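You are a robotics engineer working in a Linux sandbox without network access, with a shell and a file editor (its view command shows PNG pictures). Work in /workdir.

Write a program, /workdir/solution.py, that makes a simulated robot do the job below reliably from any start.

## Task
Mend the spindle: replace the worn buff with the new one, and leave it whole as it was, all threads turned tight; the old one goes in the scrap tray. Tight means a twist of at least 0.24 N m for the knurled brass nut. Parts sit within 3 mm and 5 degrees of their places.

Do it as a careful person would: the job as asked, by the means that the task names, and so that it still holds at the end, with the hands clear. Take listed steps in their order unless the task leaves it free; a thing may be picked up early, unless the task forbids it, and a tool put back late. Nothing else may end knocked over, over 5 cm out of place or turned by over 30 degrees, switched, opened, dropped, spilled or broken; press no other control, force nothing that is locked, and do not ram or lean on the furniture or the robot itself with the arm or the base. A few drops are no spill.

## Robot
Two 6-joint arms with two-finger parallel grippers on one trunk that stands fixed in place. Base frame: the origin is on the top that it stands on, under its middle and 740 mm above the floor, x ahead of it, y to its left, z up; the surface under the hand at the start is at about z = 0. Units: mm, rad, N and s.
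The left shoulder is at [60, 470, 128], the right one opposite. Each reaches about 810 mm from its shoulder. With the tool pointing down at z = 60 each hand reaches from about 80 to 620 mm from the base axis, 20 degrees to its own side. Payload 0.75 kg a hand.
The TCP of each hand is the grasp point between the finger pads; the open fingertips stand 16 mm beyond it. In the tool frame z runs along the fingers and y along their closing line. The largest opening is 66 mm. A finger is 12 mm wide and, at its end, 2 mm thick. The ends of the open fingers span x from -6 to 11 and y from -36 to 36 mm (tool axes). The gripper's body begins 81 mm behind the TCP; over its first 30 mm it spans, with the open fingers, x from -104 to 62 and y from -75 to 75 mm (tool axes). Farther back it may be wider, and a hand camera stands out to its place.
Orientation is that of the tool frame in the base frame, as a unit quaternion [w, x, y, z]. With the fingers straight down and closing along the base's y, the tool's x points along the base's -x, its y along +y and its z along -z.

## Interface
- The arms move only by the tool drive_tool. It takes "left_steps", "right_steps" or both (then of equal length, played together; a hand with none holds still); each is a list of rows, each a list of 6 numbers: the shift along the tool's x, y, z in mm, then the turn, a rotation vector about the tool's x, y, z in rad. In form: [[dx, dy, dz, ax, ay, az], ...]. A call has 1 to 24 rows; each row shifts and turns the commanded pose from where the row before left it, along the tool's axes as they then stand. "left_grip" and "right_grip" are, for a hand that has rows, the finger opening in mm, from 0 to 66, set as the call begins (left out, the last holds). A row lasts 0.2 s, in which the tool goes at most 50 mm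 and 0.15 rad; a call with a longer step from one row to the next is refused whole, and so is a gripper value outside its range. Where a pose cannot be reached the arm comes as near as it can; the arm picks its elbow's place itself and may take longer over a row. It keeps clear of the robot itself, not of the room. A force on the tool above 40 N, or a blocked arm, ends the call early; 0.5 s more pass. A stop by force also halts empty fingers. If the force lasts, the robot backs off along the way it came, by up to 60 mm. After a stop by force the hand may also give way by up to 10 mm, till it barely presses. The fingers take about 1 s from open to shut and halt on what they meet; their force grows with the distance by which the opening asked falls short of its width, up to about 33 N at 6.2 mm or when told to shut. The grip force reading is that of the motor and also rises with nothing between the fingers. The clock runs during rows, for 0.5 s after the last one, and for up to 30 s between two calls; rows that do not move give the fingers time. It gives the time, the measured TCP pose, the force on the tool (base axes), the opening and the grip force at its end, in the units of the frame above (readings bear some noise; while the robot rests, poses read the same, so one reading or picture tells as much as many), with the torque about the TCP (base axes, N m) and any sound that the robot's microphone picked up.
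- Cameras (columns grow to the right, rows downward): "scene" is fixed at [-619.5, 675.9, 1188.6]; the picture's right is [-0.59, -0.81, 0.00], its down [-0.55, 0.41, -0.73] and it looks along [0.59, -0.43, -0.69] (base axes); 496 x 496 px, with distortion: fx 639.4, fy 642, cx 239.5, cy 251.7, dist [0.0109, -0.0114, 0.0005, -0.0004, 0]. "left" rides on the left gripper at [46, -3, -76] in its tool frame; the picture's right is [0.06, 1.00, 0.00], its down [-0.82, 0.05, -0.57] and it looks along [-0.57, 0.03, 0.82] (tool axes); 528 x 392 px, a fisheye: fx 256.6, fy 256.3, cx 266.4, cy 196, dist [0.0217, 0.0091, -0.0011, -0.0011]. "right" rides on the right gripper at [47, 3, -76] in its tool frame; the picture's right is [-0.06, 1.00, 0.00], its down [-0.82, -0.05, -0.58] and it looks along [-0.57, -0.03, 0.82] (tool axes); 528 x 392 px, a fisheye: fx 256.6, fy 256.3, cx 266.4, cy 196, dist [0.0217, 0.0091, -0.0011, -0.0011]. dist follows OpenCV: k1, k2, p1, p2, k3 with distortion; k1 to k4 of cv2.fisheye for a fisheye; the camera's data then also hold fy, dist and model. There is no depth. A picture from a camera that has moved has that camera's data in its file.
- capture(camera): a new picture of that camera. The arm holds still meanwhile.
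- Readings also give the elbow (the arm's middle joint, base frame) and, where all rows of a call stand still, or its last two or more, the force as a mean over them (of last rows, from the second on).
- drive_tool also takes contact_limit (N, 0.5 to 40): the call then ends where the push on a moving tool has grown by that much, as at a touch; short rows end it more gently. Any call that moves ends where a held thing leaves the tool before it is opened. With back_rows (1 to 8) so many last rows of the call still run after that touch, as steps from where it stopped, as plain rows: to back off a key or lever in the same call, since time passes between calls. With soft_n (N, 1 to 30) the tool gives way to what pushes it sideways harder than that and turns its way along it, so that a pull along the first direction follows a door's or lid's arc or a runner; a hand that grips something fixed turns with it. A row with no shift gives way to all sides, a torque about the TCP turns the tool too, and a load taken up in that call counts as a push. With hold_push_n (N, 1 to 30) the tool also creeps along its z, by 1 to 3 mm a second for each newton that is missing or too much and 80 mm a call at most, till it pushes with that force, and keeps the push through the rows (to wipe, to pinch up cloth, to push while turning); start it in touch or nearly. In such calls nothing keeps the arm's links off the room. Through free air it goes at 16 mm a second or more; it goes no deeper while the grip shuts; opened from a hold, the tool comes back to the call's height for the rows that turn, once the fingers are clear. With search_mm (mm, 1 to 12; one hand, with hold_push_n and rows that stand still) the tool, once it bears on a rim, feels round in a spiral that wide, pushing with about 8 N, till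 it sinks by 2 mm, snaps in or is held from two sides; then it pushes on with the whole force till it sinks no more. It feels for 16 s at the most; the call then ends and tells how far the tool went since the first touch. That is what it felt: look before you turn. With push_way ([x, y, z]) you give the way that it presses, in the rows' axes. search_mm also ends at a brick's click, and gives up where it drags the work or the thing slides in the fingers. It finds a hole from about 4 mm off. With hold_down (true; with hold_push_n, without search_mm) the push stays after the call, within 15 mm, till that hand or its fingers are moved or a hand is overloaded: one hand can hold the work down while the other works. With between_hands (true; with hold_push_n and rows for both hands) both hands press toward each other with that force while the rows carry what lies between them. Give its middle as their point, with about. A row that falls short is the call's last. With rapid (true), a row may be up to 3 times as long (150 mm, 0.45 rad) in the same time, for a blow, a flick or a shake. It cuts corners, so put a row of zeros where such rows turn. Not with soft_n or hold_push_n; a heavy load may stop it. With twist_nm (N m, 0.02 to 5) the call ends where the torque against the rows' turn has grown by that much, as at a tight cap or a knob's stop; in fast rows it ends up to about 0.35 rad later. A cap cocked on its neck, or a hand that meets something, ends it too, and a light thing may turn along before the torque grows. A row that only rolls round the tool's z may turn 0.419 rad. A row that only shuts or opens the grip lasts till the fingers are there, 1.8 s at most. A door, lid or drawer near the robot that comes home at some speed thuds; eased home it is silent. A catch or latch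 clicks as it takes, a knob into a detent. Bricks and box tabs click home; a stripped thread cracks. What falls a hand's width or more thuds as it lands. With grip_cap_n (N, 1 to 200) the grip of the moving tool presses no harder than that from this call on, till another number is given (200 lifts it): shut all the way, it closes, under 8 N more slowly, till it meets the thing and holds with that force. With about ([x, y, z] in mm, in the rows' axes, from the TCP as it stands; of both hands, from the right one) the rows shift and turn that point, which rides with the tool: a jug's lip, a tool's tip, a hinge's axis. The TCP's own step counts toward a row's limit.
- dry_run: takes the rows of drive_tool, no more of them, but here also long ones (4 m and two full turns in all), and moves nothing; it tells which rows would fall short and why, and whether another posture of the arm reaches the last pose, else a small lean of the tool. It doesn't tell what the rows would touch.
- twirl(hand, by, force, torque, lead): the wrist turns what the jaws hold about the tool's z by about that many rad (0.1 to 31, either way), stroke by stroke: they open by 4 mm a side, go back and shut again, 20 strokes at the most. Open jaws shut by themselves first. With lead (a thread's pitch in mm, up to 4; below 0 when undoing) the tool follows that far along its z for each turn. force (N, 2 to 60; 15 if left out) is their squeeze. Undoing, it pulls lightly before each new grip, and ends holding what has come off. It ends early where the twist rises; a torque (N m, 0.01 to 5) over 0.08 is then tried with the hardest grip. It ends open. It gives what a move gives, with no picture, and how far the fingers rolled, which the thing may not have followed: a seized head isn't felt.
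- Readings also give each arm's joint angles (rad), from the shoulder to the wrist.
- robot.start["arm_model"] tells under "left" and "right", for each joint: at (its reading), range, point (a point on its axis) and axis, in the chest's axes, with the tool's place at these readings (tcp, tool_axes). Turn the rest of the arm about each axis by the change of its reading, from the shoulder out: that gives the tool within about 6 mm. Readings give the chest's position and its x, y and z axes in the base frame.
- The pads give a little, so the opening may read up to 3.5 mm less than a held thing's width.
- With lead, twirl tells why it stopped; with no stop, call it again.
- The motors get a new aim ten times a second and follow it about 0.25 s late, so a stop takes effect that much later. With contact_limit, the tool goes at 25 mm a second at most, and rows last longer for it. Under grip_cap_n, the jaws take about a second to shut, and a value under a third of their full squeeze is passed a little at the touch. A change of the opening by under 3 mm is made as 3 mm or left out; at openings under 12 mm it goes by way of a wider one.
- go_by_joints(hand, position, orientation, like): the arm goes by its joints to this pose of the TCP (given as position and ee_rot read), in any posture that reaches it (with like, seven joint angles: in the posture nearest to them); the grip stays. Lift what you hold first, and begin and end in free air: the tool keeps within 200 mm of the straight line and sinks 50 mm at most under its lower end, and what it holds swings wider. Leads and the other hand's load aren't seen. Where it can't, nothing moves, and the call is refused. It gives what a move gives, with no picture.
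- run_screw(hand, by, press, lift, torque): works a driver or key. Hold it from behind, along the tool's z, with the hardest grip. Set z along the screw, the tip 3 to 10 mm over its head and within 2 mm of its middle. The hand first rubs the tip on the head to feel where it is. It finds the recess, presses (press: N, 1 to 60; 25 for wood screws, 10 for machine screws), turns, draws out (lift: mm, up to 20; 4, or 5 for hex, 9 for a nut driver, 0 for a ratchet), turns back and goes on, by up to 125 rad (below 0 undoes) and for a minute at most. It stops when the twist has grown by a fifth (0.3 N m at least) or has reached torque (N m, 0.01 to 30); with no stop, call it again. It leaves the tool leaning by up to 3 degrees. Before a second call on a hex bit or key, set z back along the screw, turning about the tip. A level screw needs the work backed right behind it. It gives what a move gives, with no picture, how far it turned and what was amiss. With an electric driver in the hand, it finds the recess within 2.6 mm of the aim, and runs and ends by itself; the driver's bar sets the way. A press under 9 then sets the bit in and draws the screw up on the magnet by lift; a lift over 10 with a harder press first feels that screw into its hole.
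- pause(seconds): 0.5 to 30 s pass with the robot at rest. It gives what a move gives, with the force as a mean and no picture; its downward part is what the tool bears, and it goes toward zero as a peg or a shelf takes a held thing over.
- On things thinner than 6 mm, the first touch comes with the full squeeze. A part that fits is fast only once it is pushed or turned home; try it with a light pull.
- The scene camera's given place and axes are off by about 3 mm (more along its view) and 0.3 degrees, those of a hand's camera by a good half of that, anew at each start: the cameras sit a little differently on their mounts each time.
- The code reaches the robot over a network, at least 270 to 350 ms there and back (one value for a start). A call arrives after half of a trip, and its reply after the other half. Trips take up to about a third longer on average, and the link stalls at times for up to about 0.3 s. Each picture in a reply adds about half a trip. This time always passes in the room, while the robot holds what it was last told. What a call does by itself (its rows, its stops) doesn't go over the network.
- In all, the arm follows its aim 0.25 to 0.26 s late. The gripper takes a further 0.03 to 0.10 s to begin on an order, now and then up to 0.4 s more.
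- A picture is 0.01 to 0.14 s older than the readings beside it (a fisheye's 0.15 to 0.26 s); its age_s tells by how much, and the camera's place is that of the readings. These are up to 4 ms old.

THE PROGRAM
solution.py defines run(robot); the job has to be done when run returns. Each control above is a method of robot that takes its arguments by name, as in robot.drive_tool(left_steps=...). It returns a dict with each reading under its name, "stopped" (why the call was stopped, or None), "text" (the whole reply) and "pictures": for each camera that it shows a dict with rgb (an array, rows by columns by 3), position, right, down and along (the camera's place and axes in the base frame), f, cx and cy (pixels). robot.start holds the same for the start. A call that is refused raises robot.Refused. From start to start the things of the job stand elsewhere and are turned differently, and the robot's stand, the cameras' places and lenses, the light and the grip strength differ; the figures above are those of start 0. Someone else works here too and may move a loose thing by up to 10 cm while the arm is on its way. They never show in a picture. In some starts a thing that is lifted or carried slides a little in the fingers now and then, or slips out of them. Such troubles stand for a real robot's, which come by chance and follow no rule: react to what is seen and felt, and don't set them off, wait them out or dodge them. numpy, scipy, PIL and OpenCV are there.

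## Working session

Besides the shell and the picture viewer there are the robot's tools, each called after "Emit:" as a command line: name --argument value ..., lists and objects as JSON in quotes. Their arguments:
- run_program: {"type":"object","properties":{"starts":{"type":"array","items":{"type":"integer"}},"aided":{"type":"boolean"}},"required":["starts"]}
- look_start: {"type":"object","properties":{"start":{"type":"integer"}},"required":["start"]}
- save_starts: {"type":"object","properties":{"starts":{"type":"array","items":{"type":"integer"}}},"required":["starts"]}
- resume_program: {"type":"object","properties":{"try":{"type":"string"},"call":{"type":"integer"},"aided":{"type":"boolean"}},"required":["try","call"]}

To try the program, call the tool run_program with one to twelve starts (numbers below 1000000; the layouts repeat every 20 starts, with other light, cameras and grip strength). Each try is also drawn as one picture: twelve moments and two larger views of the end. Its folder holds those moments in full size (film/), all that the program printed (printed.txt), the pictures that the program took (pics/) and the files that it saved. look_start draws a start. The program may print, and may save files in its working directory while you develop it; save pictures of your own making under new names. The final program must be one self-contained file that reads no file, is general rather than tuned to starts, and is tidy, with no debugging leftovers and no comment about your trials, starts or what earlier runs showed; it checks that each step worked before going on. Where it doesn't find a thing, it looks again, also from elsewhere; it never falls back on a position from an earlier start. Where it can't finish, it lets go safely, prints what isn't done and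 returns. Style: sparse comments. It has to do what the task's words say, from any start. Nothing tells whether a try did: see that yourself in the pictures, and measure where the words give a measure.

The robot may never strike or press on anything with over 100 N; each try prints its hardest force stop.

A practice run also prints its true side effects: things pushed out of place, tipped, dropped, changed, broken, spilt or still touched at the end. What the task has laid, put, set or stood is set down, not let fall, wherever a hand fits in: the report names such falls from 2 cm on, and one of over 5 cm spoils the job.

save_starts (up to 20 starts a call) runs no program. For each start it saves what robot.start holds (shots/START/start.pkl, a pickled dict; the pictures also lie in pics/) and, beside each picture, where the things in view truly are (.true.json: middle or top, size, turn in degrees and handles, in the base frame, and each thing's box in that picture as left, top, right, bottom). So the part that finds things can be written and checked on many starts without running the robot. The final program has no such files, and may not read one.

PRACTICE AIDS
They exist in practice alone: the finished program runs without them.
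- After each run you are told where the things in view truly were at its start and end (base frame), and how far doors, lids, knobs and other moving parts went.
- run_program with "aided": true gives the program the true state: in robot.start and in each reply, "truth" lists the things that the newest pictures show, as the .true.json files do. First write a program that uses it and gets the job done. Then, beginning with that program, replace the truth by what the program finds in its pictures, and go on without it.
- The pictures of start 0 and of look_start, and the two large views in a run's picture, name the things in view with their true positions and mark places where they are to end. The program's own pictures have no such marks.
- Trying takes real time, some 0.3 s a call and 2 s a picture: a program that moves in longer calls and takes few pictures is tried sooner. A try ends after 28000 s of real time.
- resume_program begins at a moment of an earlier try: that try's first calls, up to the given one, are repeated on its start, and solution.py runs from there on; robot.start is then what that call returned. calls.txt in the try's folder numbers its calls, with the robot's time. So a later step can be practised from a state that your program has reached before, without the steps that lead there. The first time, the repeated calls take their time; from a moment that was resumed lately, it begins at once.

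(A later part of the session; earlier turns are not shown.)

```bash
cd /workdir && cat src/a_base.py src/b_things.py
```

```text
import copy
from contextlib import suppress
from functools import cached_property
from itertools import chain

import cv2
import numpy as np
from scipy.spatial import ConvexHull
from scipy.spatial.transform import Rotation

UP = np.array([0.0, 0.0, 1.0])


class Trouble(Exception):
    """A step cannot be done."""


class Slipped(Trouble):
    """The part has left the fingers."""


# ---------------------------------------------------------------- geometry

def rot(v):
    return cv2.Rodrigues(np.asarray(v, float))[0]


def rotvec(R):
    return Rotation.from_matrix(R).as_rotvec()


def frame(R=None, p=(0, 0, 0)):
    M = np.eye(4)
    if R is not None:
        M[:3, :3] = R
    M[:3, 3] = p
    return M


def inv(M):
    return frame(M[:3, :3].T, -M[:3, :3].T @ M[:3, 3])


def apply(M, P):
    return np.asarray(P, float) @ M[:3, :3].T + M[:3, 3]


def unit(v):
    return v / (np.linalg.norm(v, axis=-1, keepdims=True) + 1e-12)


def offset(A, B):
    """The shift and turn that take pose B to pose A."""
    return np.r_[A[:3, 3] - B[:3, 3], rotvec(A[:3, :3] @ B[:3, :3].T)]


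def nudged(M, d):
    return frame(rot(d[3:]) @ M[:3, :3], M[:3, 3] + d[:3])


def along(axis, p):
    """A pose at p whose z lies along axis."""
    x = unit(np.cross([0.0, 1.0, 0.0], axis) if abs(axis[1]) < 0.9 else np.cross(axis, UP))
    return frame(np.c_[x, np.cross(axis, x), axis], p)


def spread_in(M, shift, turn):
    """A pose covariance with these deviations along and about the axes of M."""
    T = np.kron(np.eye(2), M[:3, :3])
    return T @ np.diag(np.square(np.r_[shift, turn])) @ T.T


def apart(a, b):
    """The distance as seen from above."""
    return np.linalg.norm(np.asarray(a)[..., :2] - np.asarray(b)[..., :2], axis=-1)


def lean(axis, up=UP):
    """Degrees between an axis and the direction up."""
    return np.degrees(np.arccos(np.clip(axis @ up, -1, 1)))


def ring_of(radius, z=0.0):
    a = np.arange(24) * np.pi / 12
    return np.c_[radius * np.cos(a), radius * np.sin(a), np.full(24, z)]


# ---------------------------------------------------------------- shapes

class Turned:
    """A body of revolution, as frusta (low radius, high radius, low z, high z) from the bottom up."""

    def __init__(self, steps, bore=0.0):
        self.steps = np.array(steps, float)
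        self.bore = bore
        self.rings = sorted({ring for a, b, z0, z1 in steps for ring in ((a, z0), (b, z1))})
        if bore:
            self.rings += [(bore, steps[0][2]), (bore, steps[-1][3])]
        self.corners = np.vstack([ring_of(r, z) for r, z in self.rings])

    def edges(self, eye, gap):
        """Points and tangents of the rims and of the outline as seen from eye."""
        points, tangents = [], []
        for r, z in self.rings:
            n = max(12, int(2 * np.pi * r / gap))
            a = (np.arange(n) + 0.5) * 2 * np.pi / n
            points.append(np.c_[r * np.cos(a), r * np.sin(a), np.full(n, z)])
            tangents.append(np.c_[-np.sin(a), np.cos(a), np.zeros(n)])
        for r0, r1, z0, z1 in self.steps:
            slope = (r1 - r0) / (z1 - z0)
            c = (r0 + slope * (eye[2] - z0)) / max(np.hypot(*eye[:2]), 1e-6)
            n = int(1.5 * (z1 - z0) / gap)
            if abs(c) > 0.9 or not n:
                continue
            t = (np.arange(n) + 0.5) / n
            for side in (-1, 1):
                a = np.arctan2(eye[1], eye[0]) + side * np.arccos(c)
                out = np.array([np.cos(a), np.sin(a), 0])
                points.append(np.outer(r0 + (r1 - r0) * t, out) + np.outer(z0 + (z1 - z0) * t, UP))
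                tangents.append(np.tile(slope * out + UP, (n, 1)))
        return np.vstack(points), np.vstack(tangents)

    def hides(self, P, eye, slack=0.15):
        D = eye - P
        dz = np.where(np.abs(D[:, 2]) < 1e-9, 1e-9, D[:, 2])
        hidden = np.zeros(len(P), bool)
        for k, (r0, r1, z0, z1) in enumerate(self.steps):
            based = k > 0 and self.steps[k - 1, 1] >= r0
            capped = k + 1 < len(self.steps) and self.steps[k + 1, 0] >= r1
            ta = (z0 + (-slack if based else slack) - P[:, 2]) / dz
            tb = (z1 + (slack if capped else -slack) - P[:, 2]) / dz
            t0, t1 = np.maximum(np.minimum(ta, tb), 0), np.minimum(np.maximum(ta, tb), 1)
            slope = (r1 - r0) / (z1 - z0)
            r, dr = r0 - slack + slope * (P[:, 2] - z0), slope * D[:, 2]
            a = D[:, 0] ** 2 + D[:, 1] ** 2 - dr ** 2
            b = P[:, 0] * D[:, 0] + P[:, 1] * D[:, 1] - r * dr
            c = P[:, 0] ** 2 + P[:, 1] ** 2 - r ** 2
            tm = np.clip(-b / np.where(np.abs(a) < 1e-9, 1e-9, a), t0, t1)
            hidden |= (t1 > t0) & (np.min([(a * t + 2 * b) * t + c for t in (t0, t1, tm)], 0) < 0)
        ends = [P + D * np.maximum((z - P[:, 2]) / dz, 0)[:, None] for z in (self.steps[0, 2], self.steps[-1, 3])]
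        return hidden & (np.maximum(*[np.hypot(*end[:, :2].T) for end in ends]) > self.bore + 0.01)


class Slab:
    """A flat block with a bevelled rim, given as (inset, z) pairs. Only its outline counts as an edge."""

    def __init__(self, half, rim):
        self.half, self.rim = np.array(half, float), np.array(rim, float)

    def edges(self, eye, gap):
        points, tangents = [], []
        for k in (0, 1):
            for side in (-1, 1):
                out = self.half[k] - self.rim[:, 0]
                i = np.argmax(np.arctan2(out - side * eye[k], eye[2] - self.rim[:, 1]))
                along = np.arange(4 - self.half[1 - k], self.half[1 - k] - 4, gap)
                P = np.zeros((len(along), 3))
                P[:, k], P[:, 1 - k], P[:, 2] = side * out[i], along, self.rim[i, 1]
                points.append(P)
                tangents.append(np.tile(np.eye(3)[1 - k], (len(P), 1)))
        return np.vstack(points), np.vstack(tangents)

    def hides(self, P, eye):
        return np.zeros(len(P), bool)


class Lines:
    """Straight edges that hide nothing."""

    def __init__(self, ends):
        self.ends = np.array(ends, float)

    def edges(self, eye, gap):
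        runs = [np.linspace(a, b, 2 + int(np.linalg.norm(b - a) / gap)) for a, b in self.ends]
        return np.vstack(runs), np.vstack([np.tile(unit(r[-1] - r[0]), (len(r), 1)) for r in runs])

    def hides(self, P, eye):
        return np.zeros(len(P), bool)


class Lump:
    """A convex body that only hides things."""

    def __init__(self, corners):
        self.corners = np.array(corners, float)
        self.faces = ConvexHull(self.corners).equations

    def hides(self, P, eye, margin=0.8):
        start = P @ self.faces[:, :3].T + self.faces[:, 3] - margin
        rate = (eye - P) @ self.faces[:, :3].T
        t = -start / np.where(np.abs(rate) < 1e-9, 1e-9, rate)
        return np.where(rate < 0, t, 0).max(1).clip(0) < np.where(rate >= 0, t, 1).min(1).clip(None, 1)


def discs(*rows):
    return [(r, r, z0, z1) for r, z0, z1 in rows]


# ---------------------------------------------------------------- the spindle, its parts and the hand

class Part:
    """A ring on the spindle. It is gripped by its top step, with the hand pitched by so many degrees.

    The fingertips stop tips mm above its underside. On the table, place is the middle of that underside.
    """

    def __init__(self, name, steps, pitch, tips, soft=False):
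        self.name, self.steps, self.pitch, self.tips, self.soft = name, steps, pitch, tips, soft
        self.squeeze = 2 if soft else 200
        self.shape = Turned(discs(*steps), BORE)
        self.radius = max(s[0] for s in steps)
        self.width, self.height = 2 * steps[-1][0], steps[-1][2]
        self.opening = min(66, self.width + 22)
        self.seat = self.place = self.arm = None
        self.up, self.loose, self.aside = UP, False, 0.0

    def overturned(self):
        """The part as it is gripped when it lies upside down; a wide one between its bore and its rim."""
        steps = [(r, self.height - z1, self.height - z0) for r, z0, z1 in self.steps[::-1]]
        twin = Part(self.name, steps, 0, 4.0)
        twin.place, twin.up, twin.arm = self.place + self.up * self.height, -self.up, self.arm
        twin.width, twin.opening = 2 * self.radius, min(66, 2 * self.radius + 18)
        if twin.width > 60:
            twin.tips, twin.width, twin.opening = self.height - 3.5, self.radius - 3, self.radius + 4
            twin.aside = twin.opening / 2 + 1.5
        return twin

    def postures(self):
        """How it may rest with its middle above the origin: flat, on its rim or propped up."""
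        ring = ring_of(1.0)
        ups = np.vstack([UP, -UP, ring[::2], unit(ring[::4] + 3 * UP), unit(ring[::4] - 3 * UP)])
        poses = [along(up, -up * self.height / 2) for up in ups]
        return [frame(p=-UP * apply(M, self.shape.corners)[:, 2].min()) @ M for M in poses]


BORE, SHAFT_TOP, SHOULDER = 6.2, 176.0, 40.0
BUFF = [(44.9, 0, 17.9), (20, 17.9, 32)]
BASE = [(Slab((50, 70), [(0, 1), (0, 8.5), (2.6, 11.7)]), frame()),
        (Turned([(30, 22, 12, SHOULDER)]), frame())]
SHAFT = Turned(discs((5.8, SHOULDER, SHAFT_TOP - 1)))
TIP = [(Turned(discs((5, SHAFT_TOP - 0.35, SHAFT_TOP - 0.15))), frame())]
BASE += [(Turned(discs((5.4, 12, 15))), frame(p=(x, y, 0))) for x in (-35.7, 35.7) for y in (-55.7, 55.7)]


def make_parts():
    """The stack from the bottom up, and the new buff. A buff sits so low that the palm must lean past the shaft."""
    stack = [Part("worn buff", BUFF, 42, 20.0),
             Part("brush", [(45.1, 0, 17.1), (26.7, 17.1, 17.8), (20.1, 17.8, 32)], 20, 20.0),
             Part("spacer", [(14.1, 0, 16)], 20, 3.0),
             Part("burnisher", [(38.2, 0, 14), (20.1, 14, 28)], 20, 16.0, soft=True),
             Part("flange", [(24.1, 0, 4), (15.1, 4, 14)], 20, 5.8),
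             Part("nut", [(11.4, 0, 4), (18.1, 4, 16)], 0, 2.0)]
    z = SHOULDER
    for part in stack:
        part.seat, z = z, z + part.height
    new = Part("new buff", BUFF, 42, 20.0)
    new.seat = SHOULDER
    return stack, new


def spindle_bodies(stack):
    low = stack[-1].seat + stack[-1].height if stack else SHOULDER
    shaft = [(Turned(discs((6, low, SHAFT_TOP - 2), (5, SHAFT_TOP - 2, SHAFT_TOP))), frame())] if low < SHAFT_TOP - 2 else []
    return BASE + shaft + [(part.shape, frame(p=(0, 0, part.seat))) for part in stack]


# One finger in the tool frame, with y counted outward from the end of its pad.
FINGER_EDGES = np.array([[[8.4, 0.09, 16.24], [0.6, -0.07, 15.9]],
                         [[-2.0, 0.23, 14.13], [-21.44, 5.37, -41.72]],
                         [[8.54, 3.73, 14.59], [16.03, 17.99, -21.31]]])
FINGER_LUMPS = [[(9.3, 0, 16.5), (-0.7, 0, 16.5), (9.3, 2.5, 16.5), (-0.7, 2.5, 16.5),
                 (-25, 6, -53), (17, 5, -33), (18.5, 23, -33), (-25, 30, -53)],
                [(17, 5, -33), (20, 30, -33), (23, 7, -45), (23, 36, -42), (23, 7, -72), (23, 45, -72),
                 (-25, 6, -53), (-25, 40, -53), (-25, 7, -72), (-25, 45, -72)]]
FINGER_CORNER = np.array([9.3, 0, 16.5])
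PALM = -76.0


def on_finger(points, side, gap):
    return (np.array(points, float) + [0, gap / 2, 0]) * [1, side, 1]


def hand_balls(gap):
    """Balls (x, y, z, radius) in the tool frame that cover the fingers, the gripper's body and the wrist."""
    finger = [(4.3, 2, 12, 5), (3, 7, -5, 11), (0, 12, -25, 18), (0, 22, -55, 26)]
    balls = [(x, side * (y + gap / 2), z, r) for x, y, z, r in finger for side in (-1, 1)]
    balls += [(x, y, -100, 28) for x in (-80, -21, 38) for y in (-51, 0, 51)]
    return np.array(balls + [(0, 0, z, 50) for z in (-150, -200, -250)], float)


# Where on the pads a part's axis should pass, for each pitch of the hand, and how near the shoulder that pitch works.
PADS = {0: (0.3, 0, 8), 20: (3.5, 0, 8), 42: (7, 0, 14)}
NEAREST = {0: 150, 20: 205, 42: 250}
TRAY_HALF, TRAY_RIM, TRAY_FLOOR = np.array([75.0, 85.0]), 35.0, 4.0
```

```bash
cd /workdir && cat src/c_vision.py
```

```text
# ---------------------------------------------------------------- pictures

def tones(rgb, power=0.5):
    """Brightness and two colour differences. Edges stand out best at a low power, and lie true at a high one."""
    r, g, b = np.moveaxis((np.maximum(rgb.astype(np.float32) + 8, 0) / 256) ** power * 256, -1, 0)
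    return np.stack([(r + g + b) / 3, 1.2 * (r - g), 0.6 * (r + g) - 1.2 * b], -1)


class View:
    """A picture, its lens, and the bodies (in the camera's frame) that stand in the way."""

    def __init__(self, picture):
        self.rgb = np.asarray(picture["rgb"])
        self.size = np.array(self.rgb.shape[1::-1])
        self.focus = np.array([picture["f"], picture.get("fy", picture["f"])], float)
        self.centre = np.array([picture["cx"], picture["cy"]], float)
        self.dist = np.r_[np.array(picture.get("dist", []), float), np.zeros(5)]
        self.fisheye = picture.get("model") == "fisheye"
        axes = np.array([picture["right"], picture["down"], picture["along"]], float).T
        self.pose = frame(Rotation.from_matrix(axes).as_matrix(), picture["position"])
        self.screens = []
        self.mask = np.zeros(self.rgb.shape[:2], bool)
        self.q = None

    @cached_property
    def floats(self):
        return self.rgb.astype(np.float32)

    @cached_property
    def ridges(self):
        smooth = cv2.GaussianBlur(tones(self.rgb), (0, 0), 1.1)
        gx, gy = cv2.Sobel(smooth, cv2.CV_32F, 1, 0) / 8, cv2.Sobel(smooth, cv2.CV_32F, 0, 1) / 8
        g = [np.linalg.norm(gx * np.cos(a) + gy * np.sin(a), axis=2) for a in np.arange(8) * np.pi / 8]
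        ridges = np.array([cv2.GaussianBlur(np.tanh(np.maximum(g[k] - g[k - 4], 0) / 6), (0, 0), 1.0) for k in range(8)])
        ridges[:, self.mask] = 0.15
        ridges[:, [0, -1]] = ridges[:, :, [0, -1]] = 0.1
        return ridges

    @cached_property
    def hues(self):
        """Each pixel's colour against that of the table top: logarithms of brightness, red share and blue share."""
        r, g, b = np.moveaxis(np.log(cv2.GaussianBlur(self.floats, (0, 0), 1.2) + 4), 2, 0)
        colours = np.dstack([g, r - g, b - g])
        seen, uv = self.sees(grid((60, -480), (420, 480), 10.0))
        table = self.lookup(colours, uv)[seen] if seen.sum() > 50 else colours[~self.mask]
        warm = (table[:, 1] - table[:, 2] > 0.3) & (table[:, 1] < 0.7)
        return colours - np.median(table[warm] if warm.sum() > 20 else table, 0)

    def pixels(self, P):
        k = self.dist
        if self.fisheye:
            r = np.hypot(P[..., 0], P[..., 1]) + 1e-9
            t = np.minimum(np.arctan2(r, P[..., 2]), 1.7)
            s = t * t
            xy = P[..., :2] * (t * (1 + s * (k[0] + s * (k[1] + s * (k[2] + s * k[3])))) / r)[..., None]
        else:
            x, y = np.moveaxis(P[..., :2] / np.maximum(P[..., 2:], 1e-3), -1, 0).clip(-1.5, 1.5)
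            s = x * x + y * y
            g = 1 + s * (k[0] + s * (k[1] + s * k[4]))
            xy = np.stack([x * g + 2 * k[2] * x * y + k[3] * (s + 2 * x * x),
                           y * g + k[2] * (s + 2 * y * y) + 2 * k[3] * x * y], -1)
        return xy * self.focus + self.centre

    def rays(self, uv):
        aim = uv = np.asarray(uv, float)
        for _ in range(4):
            xy = (aim - self.centre) / self.focus
            t = np.linalg.norm(xy, axis=-1, keepdims=True) + 1e-9
            ray = np.concatenate([xy * np.sin(t) / t, np.cos(t)] if self.fisheye else [xy, t * 0 + 1], -1)
            aim = aim + uv - self.pixels(ray)
        return unit(ray)

    def inside(self, uv, margin=3):
        return ((uv > margin) & (uv < self.size - 1 - margin)).all(-1)

    def sees(self, points):
        """Which points of the room lie in the picture and clear of the fingers, and their pixels."""
        uv = self.pixels(apply(inv(self.pose), points))
        return self.inside(uv) & ~self.lookup(self.mask, uv), uv

    def lookup(self, image, uv):
        at = np.clip(np.round(uv).astype(int), 0, self.size - 1)
        return image[at[..., 1], at[..., 0]]

    def screen(self, shape, M):
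        """Note a body in the way, at pose M in the camera."""
        self.screens.append((shape, M))
        mask = np.zeros(self.mask.shape, np.uint8)
        cv2.fillConvexPoly(mask, cv2.convexHull(self.pixels(apply(M, shape.corners)).astype(np.int32)), 1)
        self.mask |= cv2.dilate(mask, np.ones((5, 5), np.uint8)) > 0

    def share(self, pixels, points):
        """The share of the visible points of the room that fall on these pixels."""
        seen, uv = self.sees(points)
        return self.lookup(pixels, uv)[seen].sum() / max(seen.sum(), 8)

    def cells(self, pixels, z=0.0):
        """The cells of the table that, at height z, are seen to fall on these pixels."""
        seen, uv = self.sees(TABLE + UP * z)
        return seen & self.lookup(pixels, uv)

    def outline(self, M, bodies, gap=2.0, screened=True):
        """The visible edge points of bodies at pose M in the camera: points, pixels and normals."""
        eye = inv(M)[:3, 3]
        found = [(B, *shape.edges(apply(np.linalg.inv(B), eye), gap)) for shape, B in bodies]
        P = np.vstack([apply(B, p) for B, p, _ in found])
        D = np.vstack([d @ B[:3, :3].T for B, _, d in found])
        uv = self.pixels(apply(M, P))
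        keep = self.inside(uv) if screened else np.ones(len(P), bool)
        for shape, B in bodies + [(s, inv(M) @ B) for s, B in self.screens if screened]:
            back = np.linalg.inv(B)
            keep[keep] = ~shape.hides(apply(back, P[keep]), apply(back, eye))
        P, D, uv = P[keep], D[keep], uv[keep]
        along = unit(self.pixels(apply(M, P + 0.1 * D)) - uv)
        return P, uv, np.c_[along[:, 1], -along[:, 0]]

    def nearest_edges(self, uv, normals, width):
        """How far along each normal the likeliest edge lies, and its contrast."""
        reach = np.ceil(2.2 * width) + 2.5
        s = np.arange(-reach, reach + 0.01, 0.5)
        rgb, rows = 0, np.arange(len(uv))[:, None]
        for aside in (-1.2, 0, 1.2):
            at = (uv + aside * normals[:, ::-1] * [-1, 1])[:, None] + s[:, None] * normals[:, None]
            rgb = rgb + cv2.remap(self.floats, at.astype(np.float32), None, cv2.INTER_CUBIC,
                                  borderMode=cv2.BORDER_REPLICATE) / 3
        g, true = (np.linalg.norm(t[:, 4:] - t[:, :-4], axis=2) / 2 for t in (tones(rgb), tones(rgb, 1.7)))
        s = s[2:-2]
        peak = (g[:, 4:-4] >= g[:, 3:-5]) & (g[:, 4:-4] > g[:, 5:-3])
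        k = (peak * np.sqrt(g[:, 4:-4]) * np.exp(-0.5 * (s[4:-4] / (1.2 * width)) ** 2)).argmax(1)[:, None] + 4
        contrast = g[rows, k][:, 0] * peak.any(1)
        k += true[rows, k + np.arange(-2, 3)].argmax(1)[:, None] - 2
        a, b, c = true[rows, k + np.arange(-1, 2)].T
        return s[k[:, 0]] + 0.5 * np.clip(0.5 * (a - c) / np.minimum(a - 2 * b + c, -1e-6), -0.5, 0.5), contrast

    def edge_strength(self, uv, normals):
        """From 0 to 1: how clear an edge with that normal lies at each pixel."""
        way = np.round(np.arctan2(normals[..., 1], normals[..., 0]) * 8 / np.pi).astype(int) % 8
        at = np.clip(np.round(uv).astype(int), 0, self.size - 1)
        return self.ridges[way, at[..., 1], at[..., 0]]


class Fit:
    """The pose of bodies in a picture, refined on their edges from pose M, with a prior about pose mean."""

    def __init__(self, view, bodies, M, spread, mean=None, widths=(3, 2, 1.5, 1.2, 1.2)):
        mean = M if mean is None else mean
        prior = np.linalg.inv(spread) if np.ndim(spread) == 2 else np.diag(1 / np.square(spread))
        self.pose, self.count, self.support, self.info = M, 0, 0.0, np.zeros((6, 6))
        for width in widths:
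            P, uv, normals = view.outline(M, bodies)
            if len(P) < 12:
                return
            miss, contrast = view.nearest_edges(uv, normals, width)
            X = apply(M, P)
            G = np.stack([((view.pixels(X + 0.01 * e) - uv) * normals).sum(1) * 100 for e in np.eye(3)], 1)
            J = np.c_[G, np.cross(X - M[:3, 3], G)]
            sure, pull, step = np.clip((contrast - 2) / 8, 0, 1), prior @ offset(M, mean), np.zeros(6)
            for k in range(5):
                w = sure / (1 + ((miss - J @ step) / (width * (0.5 if k else 1))) ** 2) ** 2
                info = J.T @ (J * w[:, None])
                step = np.linalg.solve(info + prior, J.T @ (w * miss) - pull)
            M = nudged(M, step)
        self.pose, self.count, self.info = M, len(P), info
        self.support = float((np.clip((contrast - 2) / 4, 0, 1) * (np.abs(miss - J @ step) < 0.9)).mean())


def best_aim(view, bodies, M, reach):
    """M turned about the camera so that the outline lies best on the picture's edges, within reach pixels."""
    span = np.arange(-reach, reach + 1, 1.5)
    shifts = np.stack(np.meshgrid(span, span), -1).reshape(-1, 1, 2)
    found = []
    for roll in np.linspace(-1, 1, 5) * reach / 350:
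        rolled = frame(rot(unit(M[:3, 3]) * roll)) @ M
        _, uv, normals = view.outline(rolled, bodies, 5.0)
        if len(uv) >= 12:
            score = view.edge_strength(uv + shifts, normals).mean(1)
            a, b = view.rays([uv.mean(0), uv.mean(0) + shifts[score.argmax(), 0]])
            found.append((score.max(), frame(rot(np.cross(a, b))) @ rolled))
    return max(found, key=lambda f: f[0])[1] if found else M


def camera_mount(view, mount, gap):
    """The camera's pose on the hand, corrected by where the fingers appear."""
    bodies = [(Lines([on_finger(edge, side, gap) for edge in FINGER_EDGES for side in (-1, 1)]), frame())]
    M = inv(mount)
    P, uv, normals = view.outline(M, bodies)
    shifts = np.stack(np.meshgrid(np.arange(-4, 4.1, 0.5), np.arange(-4, 4.1, 0.5), np.arange(-8, 8.1, 1)), -1)
    shifts = shifts.reshape(-1, 1, 3)
    score = view.edge_strength(view.pixels(apply(M, P) + shifts), normals).mean(1)
    first = frame(p=shifts[score.argmax(), 0]) @ M
    fit = Fit(view, bodies, first, (2, 2, 3, 0.003, 0.003, 0.003), M, (2, 1.5, 1, 1))
    return inv(fit.pose), fit.support


def grid(low, high, step):
    x, y = np.meshgrid(*[np.arange(a, b + step / 2, step) for a, b in zip(low, high)], indexing="ij")
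    return np.stack([x, y, 0 * x], -1)


CELL = 5.0
TABLE = grid((-100, -600), (700, 600), CELL)


def at_cells(values, places):
    i, j = np.moveaxis(np.round((places - TABLE[0, 0])[..., :2] / CELL).astype(int), -1, 0)
    return values[i.clip(0, TABLE.shape[0] - 1), j.clip(0, TABLE.shape[1] - 1)]


def distance_from(cells):
    return CELL * cv2.distanceTransform((~cells).astype(np.uint8), cv2.DIST_L2, 5).clip(0, 1000)


def bare_wood(view):
    light, red, blue = np.moveaxis(view.hues, 2, 0)
    return (light > -0.8) & (light < 0.6) & (np.abs(red) < 0.11) & (np.abs(blue) < 0.2) & ~view.mask


def red_paint(view):
    return (view.hues[..., 1] > 0.45) & (view.hues[..., 2] > -0.1) & ~view.mask


def scan(view, bodies, around, reach):
    """Scores and likely places of bodies on the table within reach of a point, the likeliest first."""
    found = []
    for centre in around + grid((-reach, -reach), (reach, reach), 50.0).reshape(-1, 3):
        M = inv(view.pose) @ frame(p=centre)
        far = np.linalg.norm(M[:3, 3])
        if far < 900 and view.inside(view.pixels(M[:3, 3]), -20):
            size = far / view.focus[0]
            P, _, normals = view.outline(M, bodies, max(5 * size, 4.0), screened=False)
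            shifts = grid((-25, -25), (25, 25), max(1.8 * size, 1.5)).reshape(-1, 1, 3)
            score = view.edge_strength(view.pixels(apply(M, P + shifts)), normals).mean(1)
            found.append((score.max(), centre + shifts[score.argmax(), 0]))
    return sorted(found, key=lambda f: -f[0])


def fit_resting(view, bodies, pose, doubt=10.0, tilt=0.05):
    C = inv(view.pose)
    return Fit(view, bodies, C @ pose, spread_in(C, [doubt] * 2 + [doubt / 2], [tilt] * 3), widths=(4, 3, 2, 1.5, 1.2, 1.2))


def fit_fallen(view, part, around, reach, allowed):
    """The best fit of a part that may lie in any way on the allowed cells, or None."""
    postures, fits = part.postures(), []
    spots = [found for M in postures[:14:2] + postures[1:2] for found in scan(view, [(part.shape, M)], around, reach)]
    spots = [place for _, place in sorted(spots, key=lambda f: -f[0]) if at_cells(allowed, place)]
    spots = [place for k, place in enumerate(spots[:40]) if not k or apart(spots[:k], place).min() > 25][:4]
    for spot in spots:
        for M in postures:
            for _, place in scan(view, [(part.shape, M)], spot, 0):
                fits.append(fit_resting(view, [(part.shape, frame())], frame(p=place) @ M, 12, 0.15))
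    fits = [f for f in fits if f.count > 3 * part.radius
            and -12 < apply(view.pose @ f.pose, part.shape.corners)[:, 2].min() < 36]
    note("   fallen", *["%.2f/%d %s" % (f.support, f.count, np.r_[(view.pose @ f.pose)[:3, 3], lean((view.pose @ f.pose)[:3, 2])].round()) for f in sorted(fits, key=lambda f: -f.support)[:30:5]])  #dev
    return max(fits, key=lambda f: f.support, default=None)


def fit_held(view, part, mount, hold):
    """The part between the fingers. It may have slid on the pads, pivoted about their closing line, or be squashed."""
    shapes = [[(part.shape, np.diag([1, s, 1, 1]))] for s in ((0.96, 0.92, 0.94, 0.98, 1) if part.soft else [1])]
    C, pivot = inv(mount), np.array([3.0, 0, 10])
    shifts = grid((-7, -7), (7, 7), 0.75).reshape(-1, 1, 3)[..., [0, 2, 1]]
    tilts, starts, scores = np.radians(np.arange(-30, 31, 3)), [], []
    for tilt in tilts:
        R = rot([0, tilt, 0])
        T = frame(R, pivot - R @ pivot) @ along(hold.axis, hold.point)
        P, _, normals = view.outline(C @ T, shapes[0], 3.0)
        score = view.edge_strength(view.pixels(apply(C, apply(T, P) + shifts)), normals).sum(1) / max(len(P), 20)
        starts.append(C @ frame(p=shifts[score.argmax(), 0]) @ T)
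        scores.append(score.max())
    padded = np.r_[0, scores, 0]
    peaks = [k for k in np.argsort(scores)[::-1] if scores[k] >= max(padded[k], padded[k + 2])][:3]
    guesses = [(starts[k], tilts[k]) for k in peaks] + [(C @ along(hold.axis, hold.point), 0)]
    fits = [(Fit(view, bodies, M, spread_in(C, (3, 1, 3), (0.03, 0.12, 0.03)), widths=(2, 1.5, 1.2, 1.2)), tilt)
            for M, tilt in guesses for bodies in shapes]
    return max(fits, key=lambda f: f[0].support - 0.3 * abs(f[1]))[0]


def tray_cells(view):
    return view.cells(red_paint(view)) & view.cells(red_paint(view), TRAY_RIM)


def tray_middle(views, buff):
    """The place where the tray's outline takes in the most red, if the pictures show nearly all of it."""
    hidden = [] if buff is None else [apart(TABLE, buff) < 55]
    red = np.any([tray_cells(view) for view in views] + hidden, 0).astype(np.float32)
    patch = grid((-115, -115), (115, 115), CELL)
    outlines = [(np.abs(patch @ rot(UP * turn))[..., :2] <= TRAY_HALF).all(-1) for turn in np.arange(18) * np.pi / 18]
    cover = np.max([cv2.filter2D(red, -1, outline / outline.sum(), borderType=cv2.BORDER_CONSTANT) for outline in outlines], 0)
    return TABLE[cover > 0.98 * cover.max()].mean(0) if cover.max() > 0.75 else None
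```

```bash
cd /workdir && cat src/d_arm.py
```

```text
# ---------------------------------------------------------------- arms

JOINTS = [0, 1, 3, 4, 5, 6]
FRICTION = np.array([0.0055, 0.0056, 0.007, 0.003, 0.003, 0.003])
DROOP = np.array([0, 0.0098, 0.01, 0, 0.0015, 0])
# What the readings may be off by: the stand, the plate's turn, joint zeros, joint scales, the hand's seat.
ERROR_SPREAD = np.r_[30, 30, 3, 0.1, 0.012, 0.012, 0.012, 0.04, 0.04, 0.04, [0.008] * 6, [1.0] * 3, [0.008] * 3]
MID_POSTURE = np.array([0, 0, 1.8, 0, 1.0, 0])
LOOKOUT = np.array([-0.34, 1.58, 0, 1.9, 0])


def rows_through(poses):
    steps = [inv(a) @ b for a, b in zip(poses, poses[1:])]
    return [np.r_[step[:3, 3], rotvec(step[:3, :3])].tolist() for step in steps]


class Hold:
    """A point and an axis in the tool frame, and the direction up in which that axis is to point.

    That leaves one freedom. Either a rolling joint keeps a fixed angle, or the hand is turned aside by swing.
    """

    def __init__(self, point, axis, swing=0.0):
        self.point, self.axis, self.up = np.array(point, float), unit(np.array(axis, float)), UP
        self.swing, self.roll = swing, 0.0
        self.fixed = None if swing else 3 if self.axis[2] > -0.87 else 5

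    @staticmethod
    def pitched(degrees, swing=0.0):
        return Hold((0, 0, 0), [-np.sin(np.radians(degrees)), 0, -np.cos(np.radians(degrees))], swing)

    @staticmethod
    def on(part, pitch=None, swing=0.0):
        """The hold whose point is the middle of the part's underside."""
        pitch = part.pitch if pitch is None else pitch
        hold, pad = Hold.pitched(pitch, swing), np.array((4.3, part.aside, 0) if part.aside else PADS[pitch], float)
        return hold.but(point=pad - hold.axis * (part.tips + (pad - FINGER_CORNER) @ hold.axis))

    def swung(self, swing):
        return Hold(self.point, self.axis, swing)

    def suits(self, part):
        """Whether the part sits square enough for the shaft, with the palm above its tip at the seat."""
        tip = self.point + self.axis * (SHAFT_TOP - part.seat)
        return self.axis @ Hold.on(part).axis > np.cos(np.radians(12)) and tip[2] > PALM

    def but(self, **changes):
        other = copy.copy(self)
        vars(other).update(changes)
        return other


class Arm:
    """One arm: its kinematics, what its camera has shown about their errors, and its moves."""

    def __init__(self, robot, side):
        self.robot, self.side = robot, side
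        start = robot.start
        model = start["arm_model"][side]
        chest = frame(np.array(start["chest axes"], float).T, start["chest position"])
        self.zero = np.array(model["at"])[JOINTS]
        self.limits = np.array(model["range"])[JOINTS]
        self.pivots = apply(chest, np.array(model["point"])[JOINTS])
        self.axes = unit(np.array(model["axis"])[JOINTS] @ chest[:3, :3].T)
        self.tool = chest @ frame(Rotation.from_matrix(np.array(model["tool_axes"]).T).as_matrix(), model["tcp"])
        self.shoulder = self.pivots[1]
        self.heading = self.bearing(self.tool[:3, 3])
        self.error, self.doubt = np.zeros(len(ERROR_SPREAD)), np.diag(ERROR_SPREAD ** 2)
        self.lag = np.array([DROOP + FRICTION, DROOP - FRICTION])
        self.take(start)
        self.command = self.chain(self.q)[0]
        self.mount = inv(self.command) @ View(start["pictures"][side]).pose
        self.hold, self.held, self.views, self.stop = Hold.pitched(0), None, [], ""

    def chain(self, q):
        """The tool's pose, and each joint's axis and pivot."""
        M, axes, pivots = np.eye(4), [], []
        for axis, pivot, turn in zip(self.axes, self.pivots, q - self.zero):
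            axes.append(M[:3, :3] @ axis)
            pivots.append(apply(M, pivot))
            R = rot(axis * turn)
            M = M @ frame(R, pivot - R @ pivot)
        return M @ self.tool, np.array(axes), np.array(pivots)

    def true_chain(self, q, error=None):
        e = self.error if error is None else error
        M, axes, pivots = self.chain(q + e[4:10] + e[10:16] * (q - MID_POSTURE - [self.zero[0], 0, 0, 0, 0, 0]))
        return frame(p=e[:3]) @ M @ frame(rot(e[19:22]), e[16:19]), axes, pivots + e[:3]

    def pose(self, q=None):
        return self.true_chain(self.q if q is None else q)[0]

    def where(self, hold=None):
        return apply(self.pose(), (hold or self.hold).point)

    def tilt(self, q=None):
        return lean(self.pose(q)[:3, :3] @ self.hold.axis, self.hold.up)

    def take(self, reply):
        """Note a reply's readings, with the joint angles made to agree with the finer reading of the pose."""
        w, x, y, z = reply[self.side + "_ee_rot"]
        read = frame(Rotation.from_quat([x, y, z, w]).as_matrix(), reply[self.side + "_position"])
        q = np.array(reply[self.side + "_joint angles"], float)[JOINTS]
        M, axes, pivots = self.chain(q)
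        weight = np.array([1, 1, 1, 100, 100, 100])
        J = np.vstack([np.cross(axes, M[:3, 3] - pivots).T, axes.T]) * weight[:, None]
        self.q = q + np.linalg.solve(J.T @ J + 900 * np.eye(6), J.T @ (offset(read, M) * weight))
        self.gap = reply[self.side + "_finger_gap"]
        self.reply = reply
        return reply

    def bearing(self, target):
        return np.arctan2(*(np.asarray(target)[:2] - self.shoulder[:2])[::-1])

    def outward(self, target, swing=0.0):
        return rot(UP * (self.bearing(target) + swing))[:, 0]

    def solve(self, hold, target, q=None):
        """Joint angles that put the hold's point at target; None if out of reach."""
        if q is None:
            q = np.r_[self.zero[0] + (self.bearing(target) - self.heading) * np.sign(self.axes[0, 2]), MID_POSTURE[1:]]
        q = np.array(q, float)
        free = np.arange(6) != hold.fixed
        q[~free] = hold.roll
        ahead, weight = self.outward(target, hold.swing), 200.0 * free.all()
        for _ in range(40):
            M, axes, pivots = self.true_chain(q)
            point, axis = apply(M, hold.point), M[:3, :3] @ hold.axis
            miss = np.r_[target - point, 200 * (hold.up - axis), -weight * M[:3, 1] @ ahead]
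            if np.abs(miss).max() < 0.02:
                return q if q[2] > 0.33 else None
            J = np.c_[np.cross(axes, point - pivots), 200 * np.cross(axes, axis), weight * np.cross(axes, M[:3, 1]) @ ahead]
            step = np.linalg.solve(J[free] @ J[free].T + 10 * np.eye(free.sum()), J[free] @ miss)
            q[free] += step * min(1, 0.4 / np.abs(step).max())
            q = np.clip(q, self.limits[:, 0] + 0.03, self.limits[:, 1] - 0.03)
        return None

    def reach(self, hold, target, q):
        """Joint angles near q for target. At the end of its reach, the hand leans a little."""
        for lean_in in (0, 0.015, 0.03, 0.06, 0.12):
            leaning = hold.but(up=unit(hold.up - lean_in * self.outward(target)))
            for guess in (q, None):
                found = self.solve(leaning, target, guess)
                if found is not None:
                    return found
        return None

    def call(self, name, **arguments):
        return self.take(getattr(self.robot, name)(**arguments))

    def play(self, rows, goal, gap=None, **options):
        """Run rows that lead to the commanded pose goal. False if they were cut short."""
        if gap is not None:
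            options[self.side + "_grip"] = float(gap)
        for k in range(0, len(rows), 24):
            reply = self.call("drive_tool", **{self.side + "_steps": rows[k:k + 24]}, **options)
            if reply["stopped"] or "out of reach" in reply["text"]:
                self.sync()
                self.stop = reply["stopped"] or "out of reach"
                break
        else:
            self.command, self.stop = goal, ""
        self.check_grip()
        return not self.stop

    def check_grip(self):
        if self.held and self.gap < self.held.width - 9:
            part, self.held = self.held, None
            raise Slipped(f"the {part.name} slipped out of the fingers")

    def send(self, commands, **options):
        """Play commanded joint angles, a row each."""
        poses = [self.command]
        for q in commands:
            goal, last = self.chain(q)[0], poses[-1]
            d = offset(goal, last)
            n = int(max(np.linalg.norm(d[:3]) / 48, np.linalg.norm(d[3:]) / 0.145)) + 1
            poses += [nudged(last, d * k / n) for k in range(1, n + 1)]
        return self.play(rows_through(poses), poses[-1], **options)

    def can_take(self, hold, *targets):
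        """Whether the hand gets to these places one after the other, clear of the robot itself."""
        path = [self.solve(hold, target) for target in targets]
        if any(q is None for q in path):
            return False
        poses = [self.command] + [self.chain(q)[0] for q in np.vstack([np.linspace(self.q, path[0], 9)[1:], path])]
        return "short" not in self.robot.dry_run(**{self.side + "_steps": rows_through(poses)})["text"]

    def rest(self, q=None):
        """The command under which the joints stay at q with no pull on their friction."""
        q = self.q if q is None else q
        return q - self.lag.mean(0) * self.load(q)

    def load(self, q):
        """Droop and friction grow with the arm's reach and with what it carries."""
        M, _, pivots = self.chain(q)
        elbow, wrist, hand = (np.vstack([pivots[[2, 4]], M[:3, 3]]) - self.shoulder) @ self.outward(pivots[4])
        weight = 1.15 if self.held and self.held.radius > 20 else 1.0
        return np.array([1, weight * max(0.5, 1 + elbow / 190 + (hand - wrist) / 800), weight, 1, 1, 1])

    def sync(self):
        """Make the command known again, without moving."""
        self.command = self.chain(self.rest())[0]
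        x, y, z, w = Rotation.from_matrix(self.command[:3, :3]).as_quat()
        with suppress(self.robot.Refused):
            self.call("go_by_joints", hand=self.side, position=self.command[:3, 3].tolist(), orientation=[w, x, y, z],
                      like=np.insert(self.q, 2, 0).tolist())

    def glide(self, path, learn=True, **options):
        """Follow joint angles, leading each joint by its friction, and let the lead go at the end."""
        way, commands, last = np.zeros(6), [], self.q
        for q in path:
            way = np.where(np.abs(q - last) > 4e-4, np.sign(q - last), way)
            commands.append(self.rest(q) + way * self.load(q) * (self.lag[0] - self.lag[1]) / 2)
            last = q
        gain = np.array([0.3, 0.7, 0.6, 0.25, 0.25, 0.25]) * (1 if len(path) < 4 else 0.6)
        free = self.send(commands + commands[-1:] * 3 + [self.rest(last)], **options)
        if free and learn:
            miss = np.clip(self.joint_miss(last) / self.load(last), -0.006, 0.006)
            self.lag += gain * miss * np.array([way < 0, way > 0])
            middle, half = self.lag.mean(0), np.clip((self.lag[0] - self.lag[1]) / 2, 0.3 * FRICTION, 2.5 * FRICTION)
            self.lag = np.array([middle + half, middle - half])
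        return free

    def joint_miss(self, q):
        """Reading less q, with what the fixed rolling joint is off by put down to the other one."""
        miss, fixed = self.q - q, self.hold.fixed
        if fixed == 3:
            miss[5] += miss[3] * (self.chain(q)[1][3] @ self.chain(q)[1][5])
            miss[3] = 0
        return miss

    def line(self, hold, targets, pace):
        """Joint angles along straight lines through targets, pace mm a row."""
        path, last = [self.q], self.where(hold)
        for target in targets:
            n = int(np.linalg.norm(target - last) / pace) + 1
            for point in np.linspace(last, target, n + 1)[1:]:
                q = self.reach(hold, point, path[-1])
                path += [] if q is None else [q]
            if q is None:
                raise Trouble(f"the {self.side} hand cannot reach {np.round(target)}")
            last = np.asarray(target, float)
        return path[1:]

    def move(self, *targets, hold=None, pace=25.0, **options):
        """Carry the hold's point straight through targets. A change of hold is spread over the way."""
        path = self.line(hold or self.hold, targets, pace)
        self.hold = hold or self.hold
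        first = self.solve(self.hold, self.where(), self.q)
        surplus = self.q - (path[0] if first is None else first)
        path = [path[0]] * max(0, int(np.abs(surplus).max() / 0.08) + 1 - len(path)) + path
        fade = np.linspace(1, 0, len(path) + 1)[1:]
        return self.glide([q + f * surplus for q, f in zip(path, fade)], **options)

    def swing(self, *postures):
        """Go through postures, joint by joint."""
        path = [self.q]
        for q in postures:
            path += list(np.linspace(path[-1], q, int(np.abs(q - path[-1]).max() / 0.1) + 2)[1:])
        return self.glide(path[1:])

    def stand_by(self, heading=15):
        """Draw the hand back and up, then turn the arm by so many degrees toward the middle."""
        inward = -np.sign(self.shoulder[1]) * np.radians(heading) - self.heading
        self.swing(np.r_[self.q[0], LOOKOUT], np.r_[self.zero[0] + inward * np.sign(self.axes[0, 2]), LOOKOUT])

    def settle(self, target, across=1.0, height=1.0, tries=4):
        for _ in range(tries):
            d = target - self.where()
            if np.hypot(*d[:2]) < across and abs(d[2]) < height and self.tilt() < 1:
                break
            self.move(target, pace=10.0)

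    def dipped(self, z, q=None):
        """The posture in which the shoulder alone has brought the hold's point to height z."""
        q = np.array(self.q if q is None else q)
        for _ in range(2):
            M, axes, pivots = self.true_chain(q)
            point = apply(M, self.hold.point)
            q[1] += (z - point[2]) / np.cross(axes[1], point - pivots[1])[2]
        return q

    def poise(self, target, above, across=0.5):
        """Hover where a dip of the shoulder leads to target. The last trim is by the wrist, the shortest lever."""
        for _ in range(6):
            q = self.dipped(target[2])
            M, axes, pivots = self.true_chain(q)
            point = apply(M, self.hold.point)
            d, z = (target - point)[:2], self.where()[2] - target[2]
            note("   poise", d, "%.1f %.1f" % (z, self.tilt(q)))  #dev
            if np.hypot(*d) > 2.5 or abs(z - above) > 2.5 or self.tilt(q) > 1.2:
                self.glide([self.dipped(target[2] + above, self.line(self.hold, [target], 50)[-1])])
            elif np.hypot(*d) > across:
                J = np.cross(axes, point - pivots).T[:2] * [0, 0, 0, 1, 1, 0]
                step = J.T @ np.linalg.solve(J @ J.T + 400 * np.eye(2), d)
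                self.glide([self.q + step * (np.abs(step) > 6e-4)])
            else:
                break

    def dip(self, z):
        """Go to height z by the shoulder alone, while friction keeps the other joints where they are."""
        self.glide(np.linspace(self.q, self.dipped(z), 4)[1:], learn=False)
        return self.where()[2]

    def slide(self, dz, pace=6.0, **options):
        """Go up or down from where the hand is, and keep its lean. Returns how far it went."""
        hold = self.hold.but(roll=self.q[self.hold.fixed or 0], up=self.pose()[:3, :3] @ self.hold.axis)
        start = self.where()
        self.glide(self.line(hold, [start + UP * dz], pace), learn=False, **options)
        return self.where()[2] - start[2]

    def wound(self):
        """How far the wrist has rolled clockwise from its middle."""
        M, axes, _ = self.chain(self.q)
        return self.q[5] * np.sign(axes[5] @ M[:3, 2])

    def roll(self, by, gap=None, step=0.41, **options):
        """Turn about the tool's z, clockwise from above, once the fingers have gone to gap."""
        n = int(abs(by) / step) + 1
        rows = [[0.0] * 6] * (gap is not None) + [[0, 0, 0, 0, 0, float(by / n)]] * n
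        return self.play(rows, self.command @ frame(rot(UP * by)), gap, **options)

    def grip(self, gap, **options):
        self.play([[0.0] * 6], self.command, gap, **options)

    def take_hold(self, part):
        """Shut the fingers; False if it is not the part's width that stops them."""
        self.grip(0, grip_cap_n=part.squeeze)
        if self.stop:
            self.grip(0)
        note("grip", part.name, self.gap, self.reply[self.side + "_gripper_force"])  #dev
        self.held = part if -7 < self.gap - part.width < 2 else None
        return self.held is not None

    def let_go(self, gap):
        self.held = None
        self.send([self.rest()])
        self.grip(gap)

    def shoot(self):
        return self.robot.capture(camera=self.side)["pictures"][self.side], self.q

    def develop(self, picture, q):
        view = View(picture)
        view.pose, view.q = self.pose(q) @ self.mount, q
        for corners in (on_finger(lump, side, self.gap) for lump in FINGER_LUMPS for side in (-1, 1)):
            view.screen(Lump(corners), inv(self.mount))
        return view

    def look(self):
        return self.develop(*self.shoot())

    def calibrate(self, pictures):
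        mounts = [camera_mount(View(picture), self.mount, self.gap) for picture in pictures]
        best = max(support for _, support in mounts)
        good = [offset(mount, self.mount) for mount, support in mounts if support >= 0.85 * best]
        note("mount", [round(s, 2) for _, s in mounts], np.median(good, 0)[:3], np.ptp(good, axis=0)[:3])  #dev
        self.mount = nudged(self.mount, np.median(good, 0))

    def reckon_again(self, view):
        """An earlier picture, placed by what has been learnt since."""
        view.pose = self.pose(view.q) @ self.mount
        return view

    def spindle_in_camera(self, spindle, q, error):
        return inv(self.true_chain(q, error)[0] @ self.mount) @ spindle @ frame(rot(UP * error[3]))

    def expect(self, spindle, q):
        """Where the spindle should appear in the camera, and how that depends on the errors."""
        M = self.spindle_in_camera(spindle, q, self.error)
        steps = np.diag(ERROR_SPREAD * 0.01)
        J = np.array([offset(self.spindle_in_camera(spindle, q, self.error + s), M) / s.sum() for s in steps]).T
        return M, J

    def learn(self, spindle, fit, q):
        """A Kalman step on the errors, from one sighting of the spindle."""
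        noise = 6 * np.linalg.inv(fit.info + np.diag([1e-4] * 3 + [1.0] * 3)) + np.diag([0.2] * 3 + [0.0012] * 3) ** 2
        before = self.error
        for _ in range(2):
            M, J = self.expect(spindle, q)
            gain = self.doubt @ J.T @ np.linalg.inv(J @ self.doubt @ J.T + noise)
            self.error = before + gain @ (offset(fit.pose, M) + J @ (self.error - before))
        self.doubt = self.doubt - gain @ J @ self.doubt + np.diag(ERROR_SPREAD * 0.004) ** 2
```

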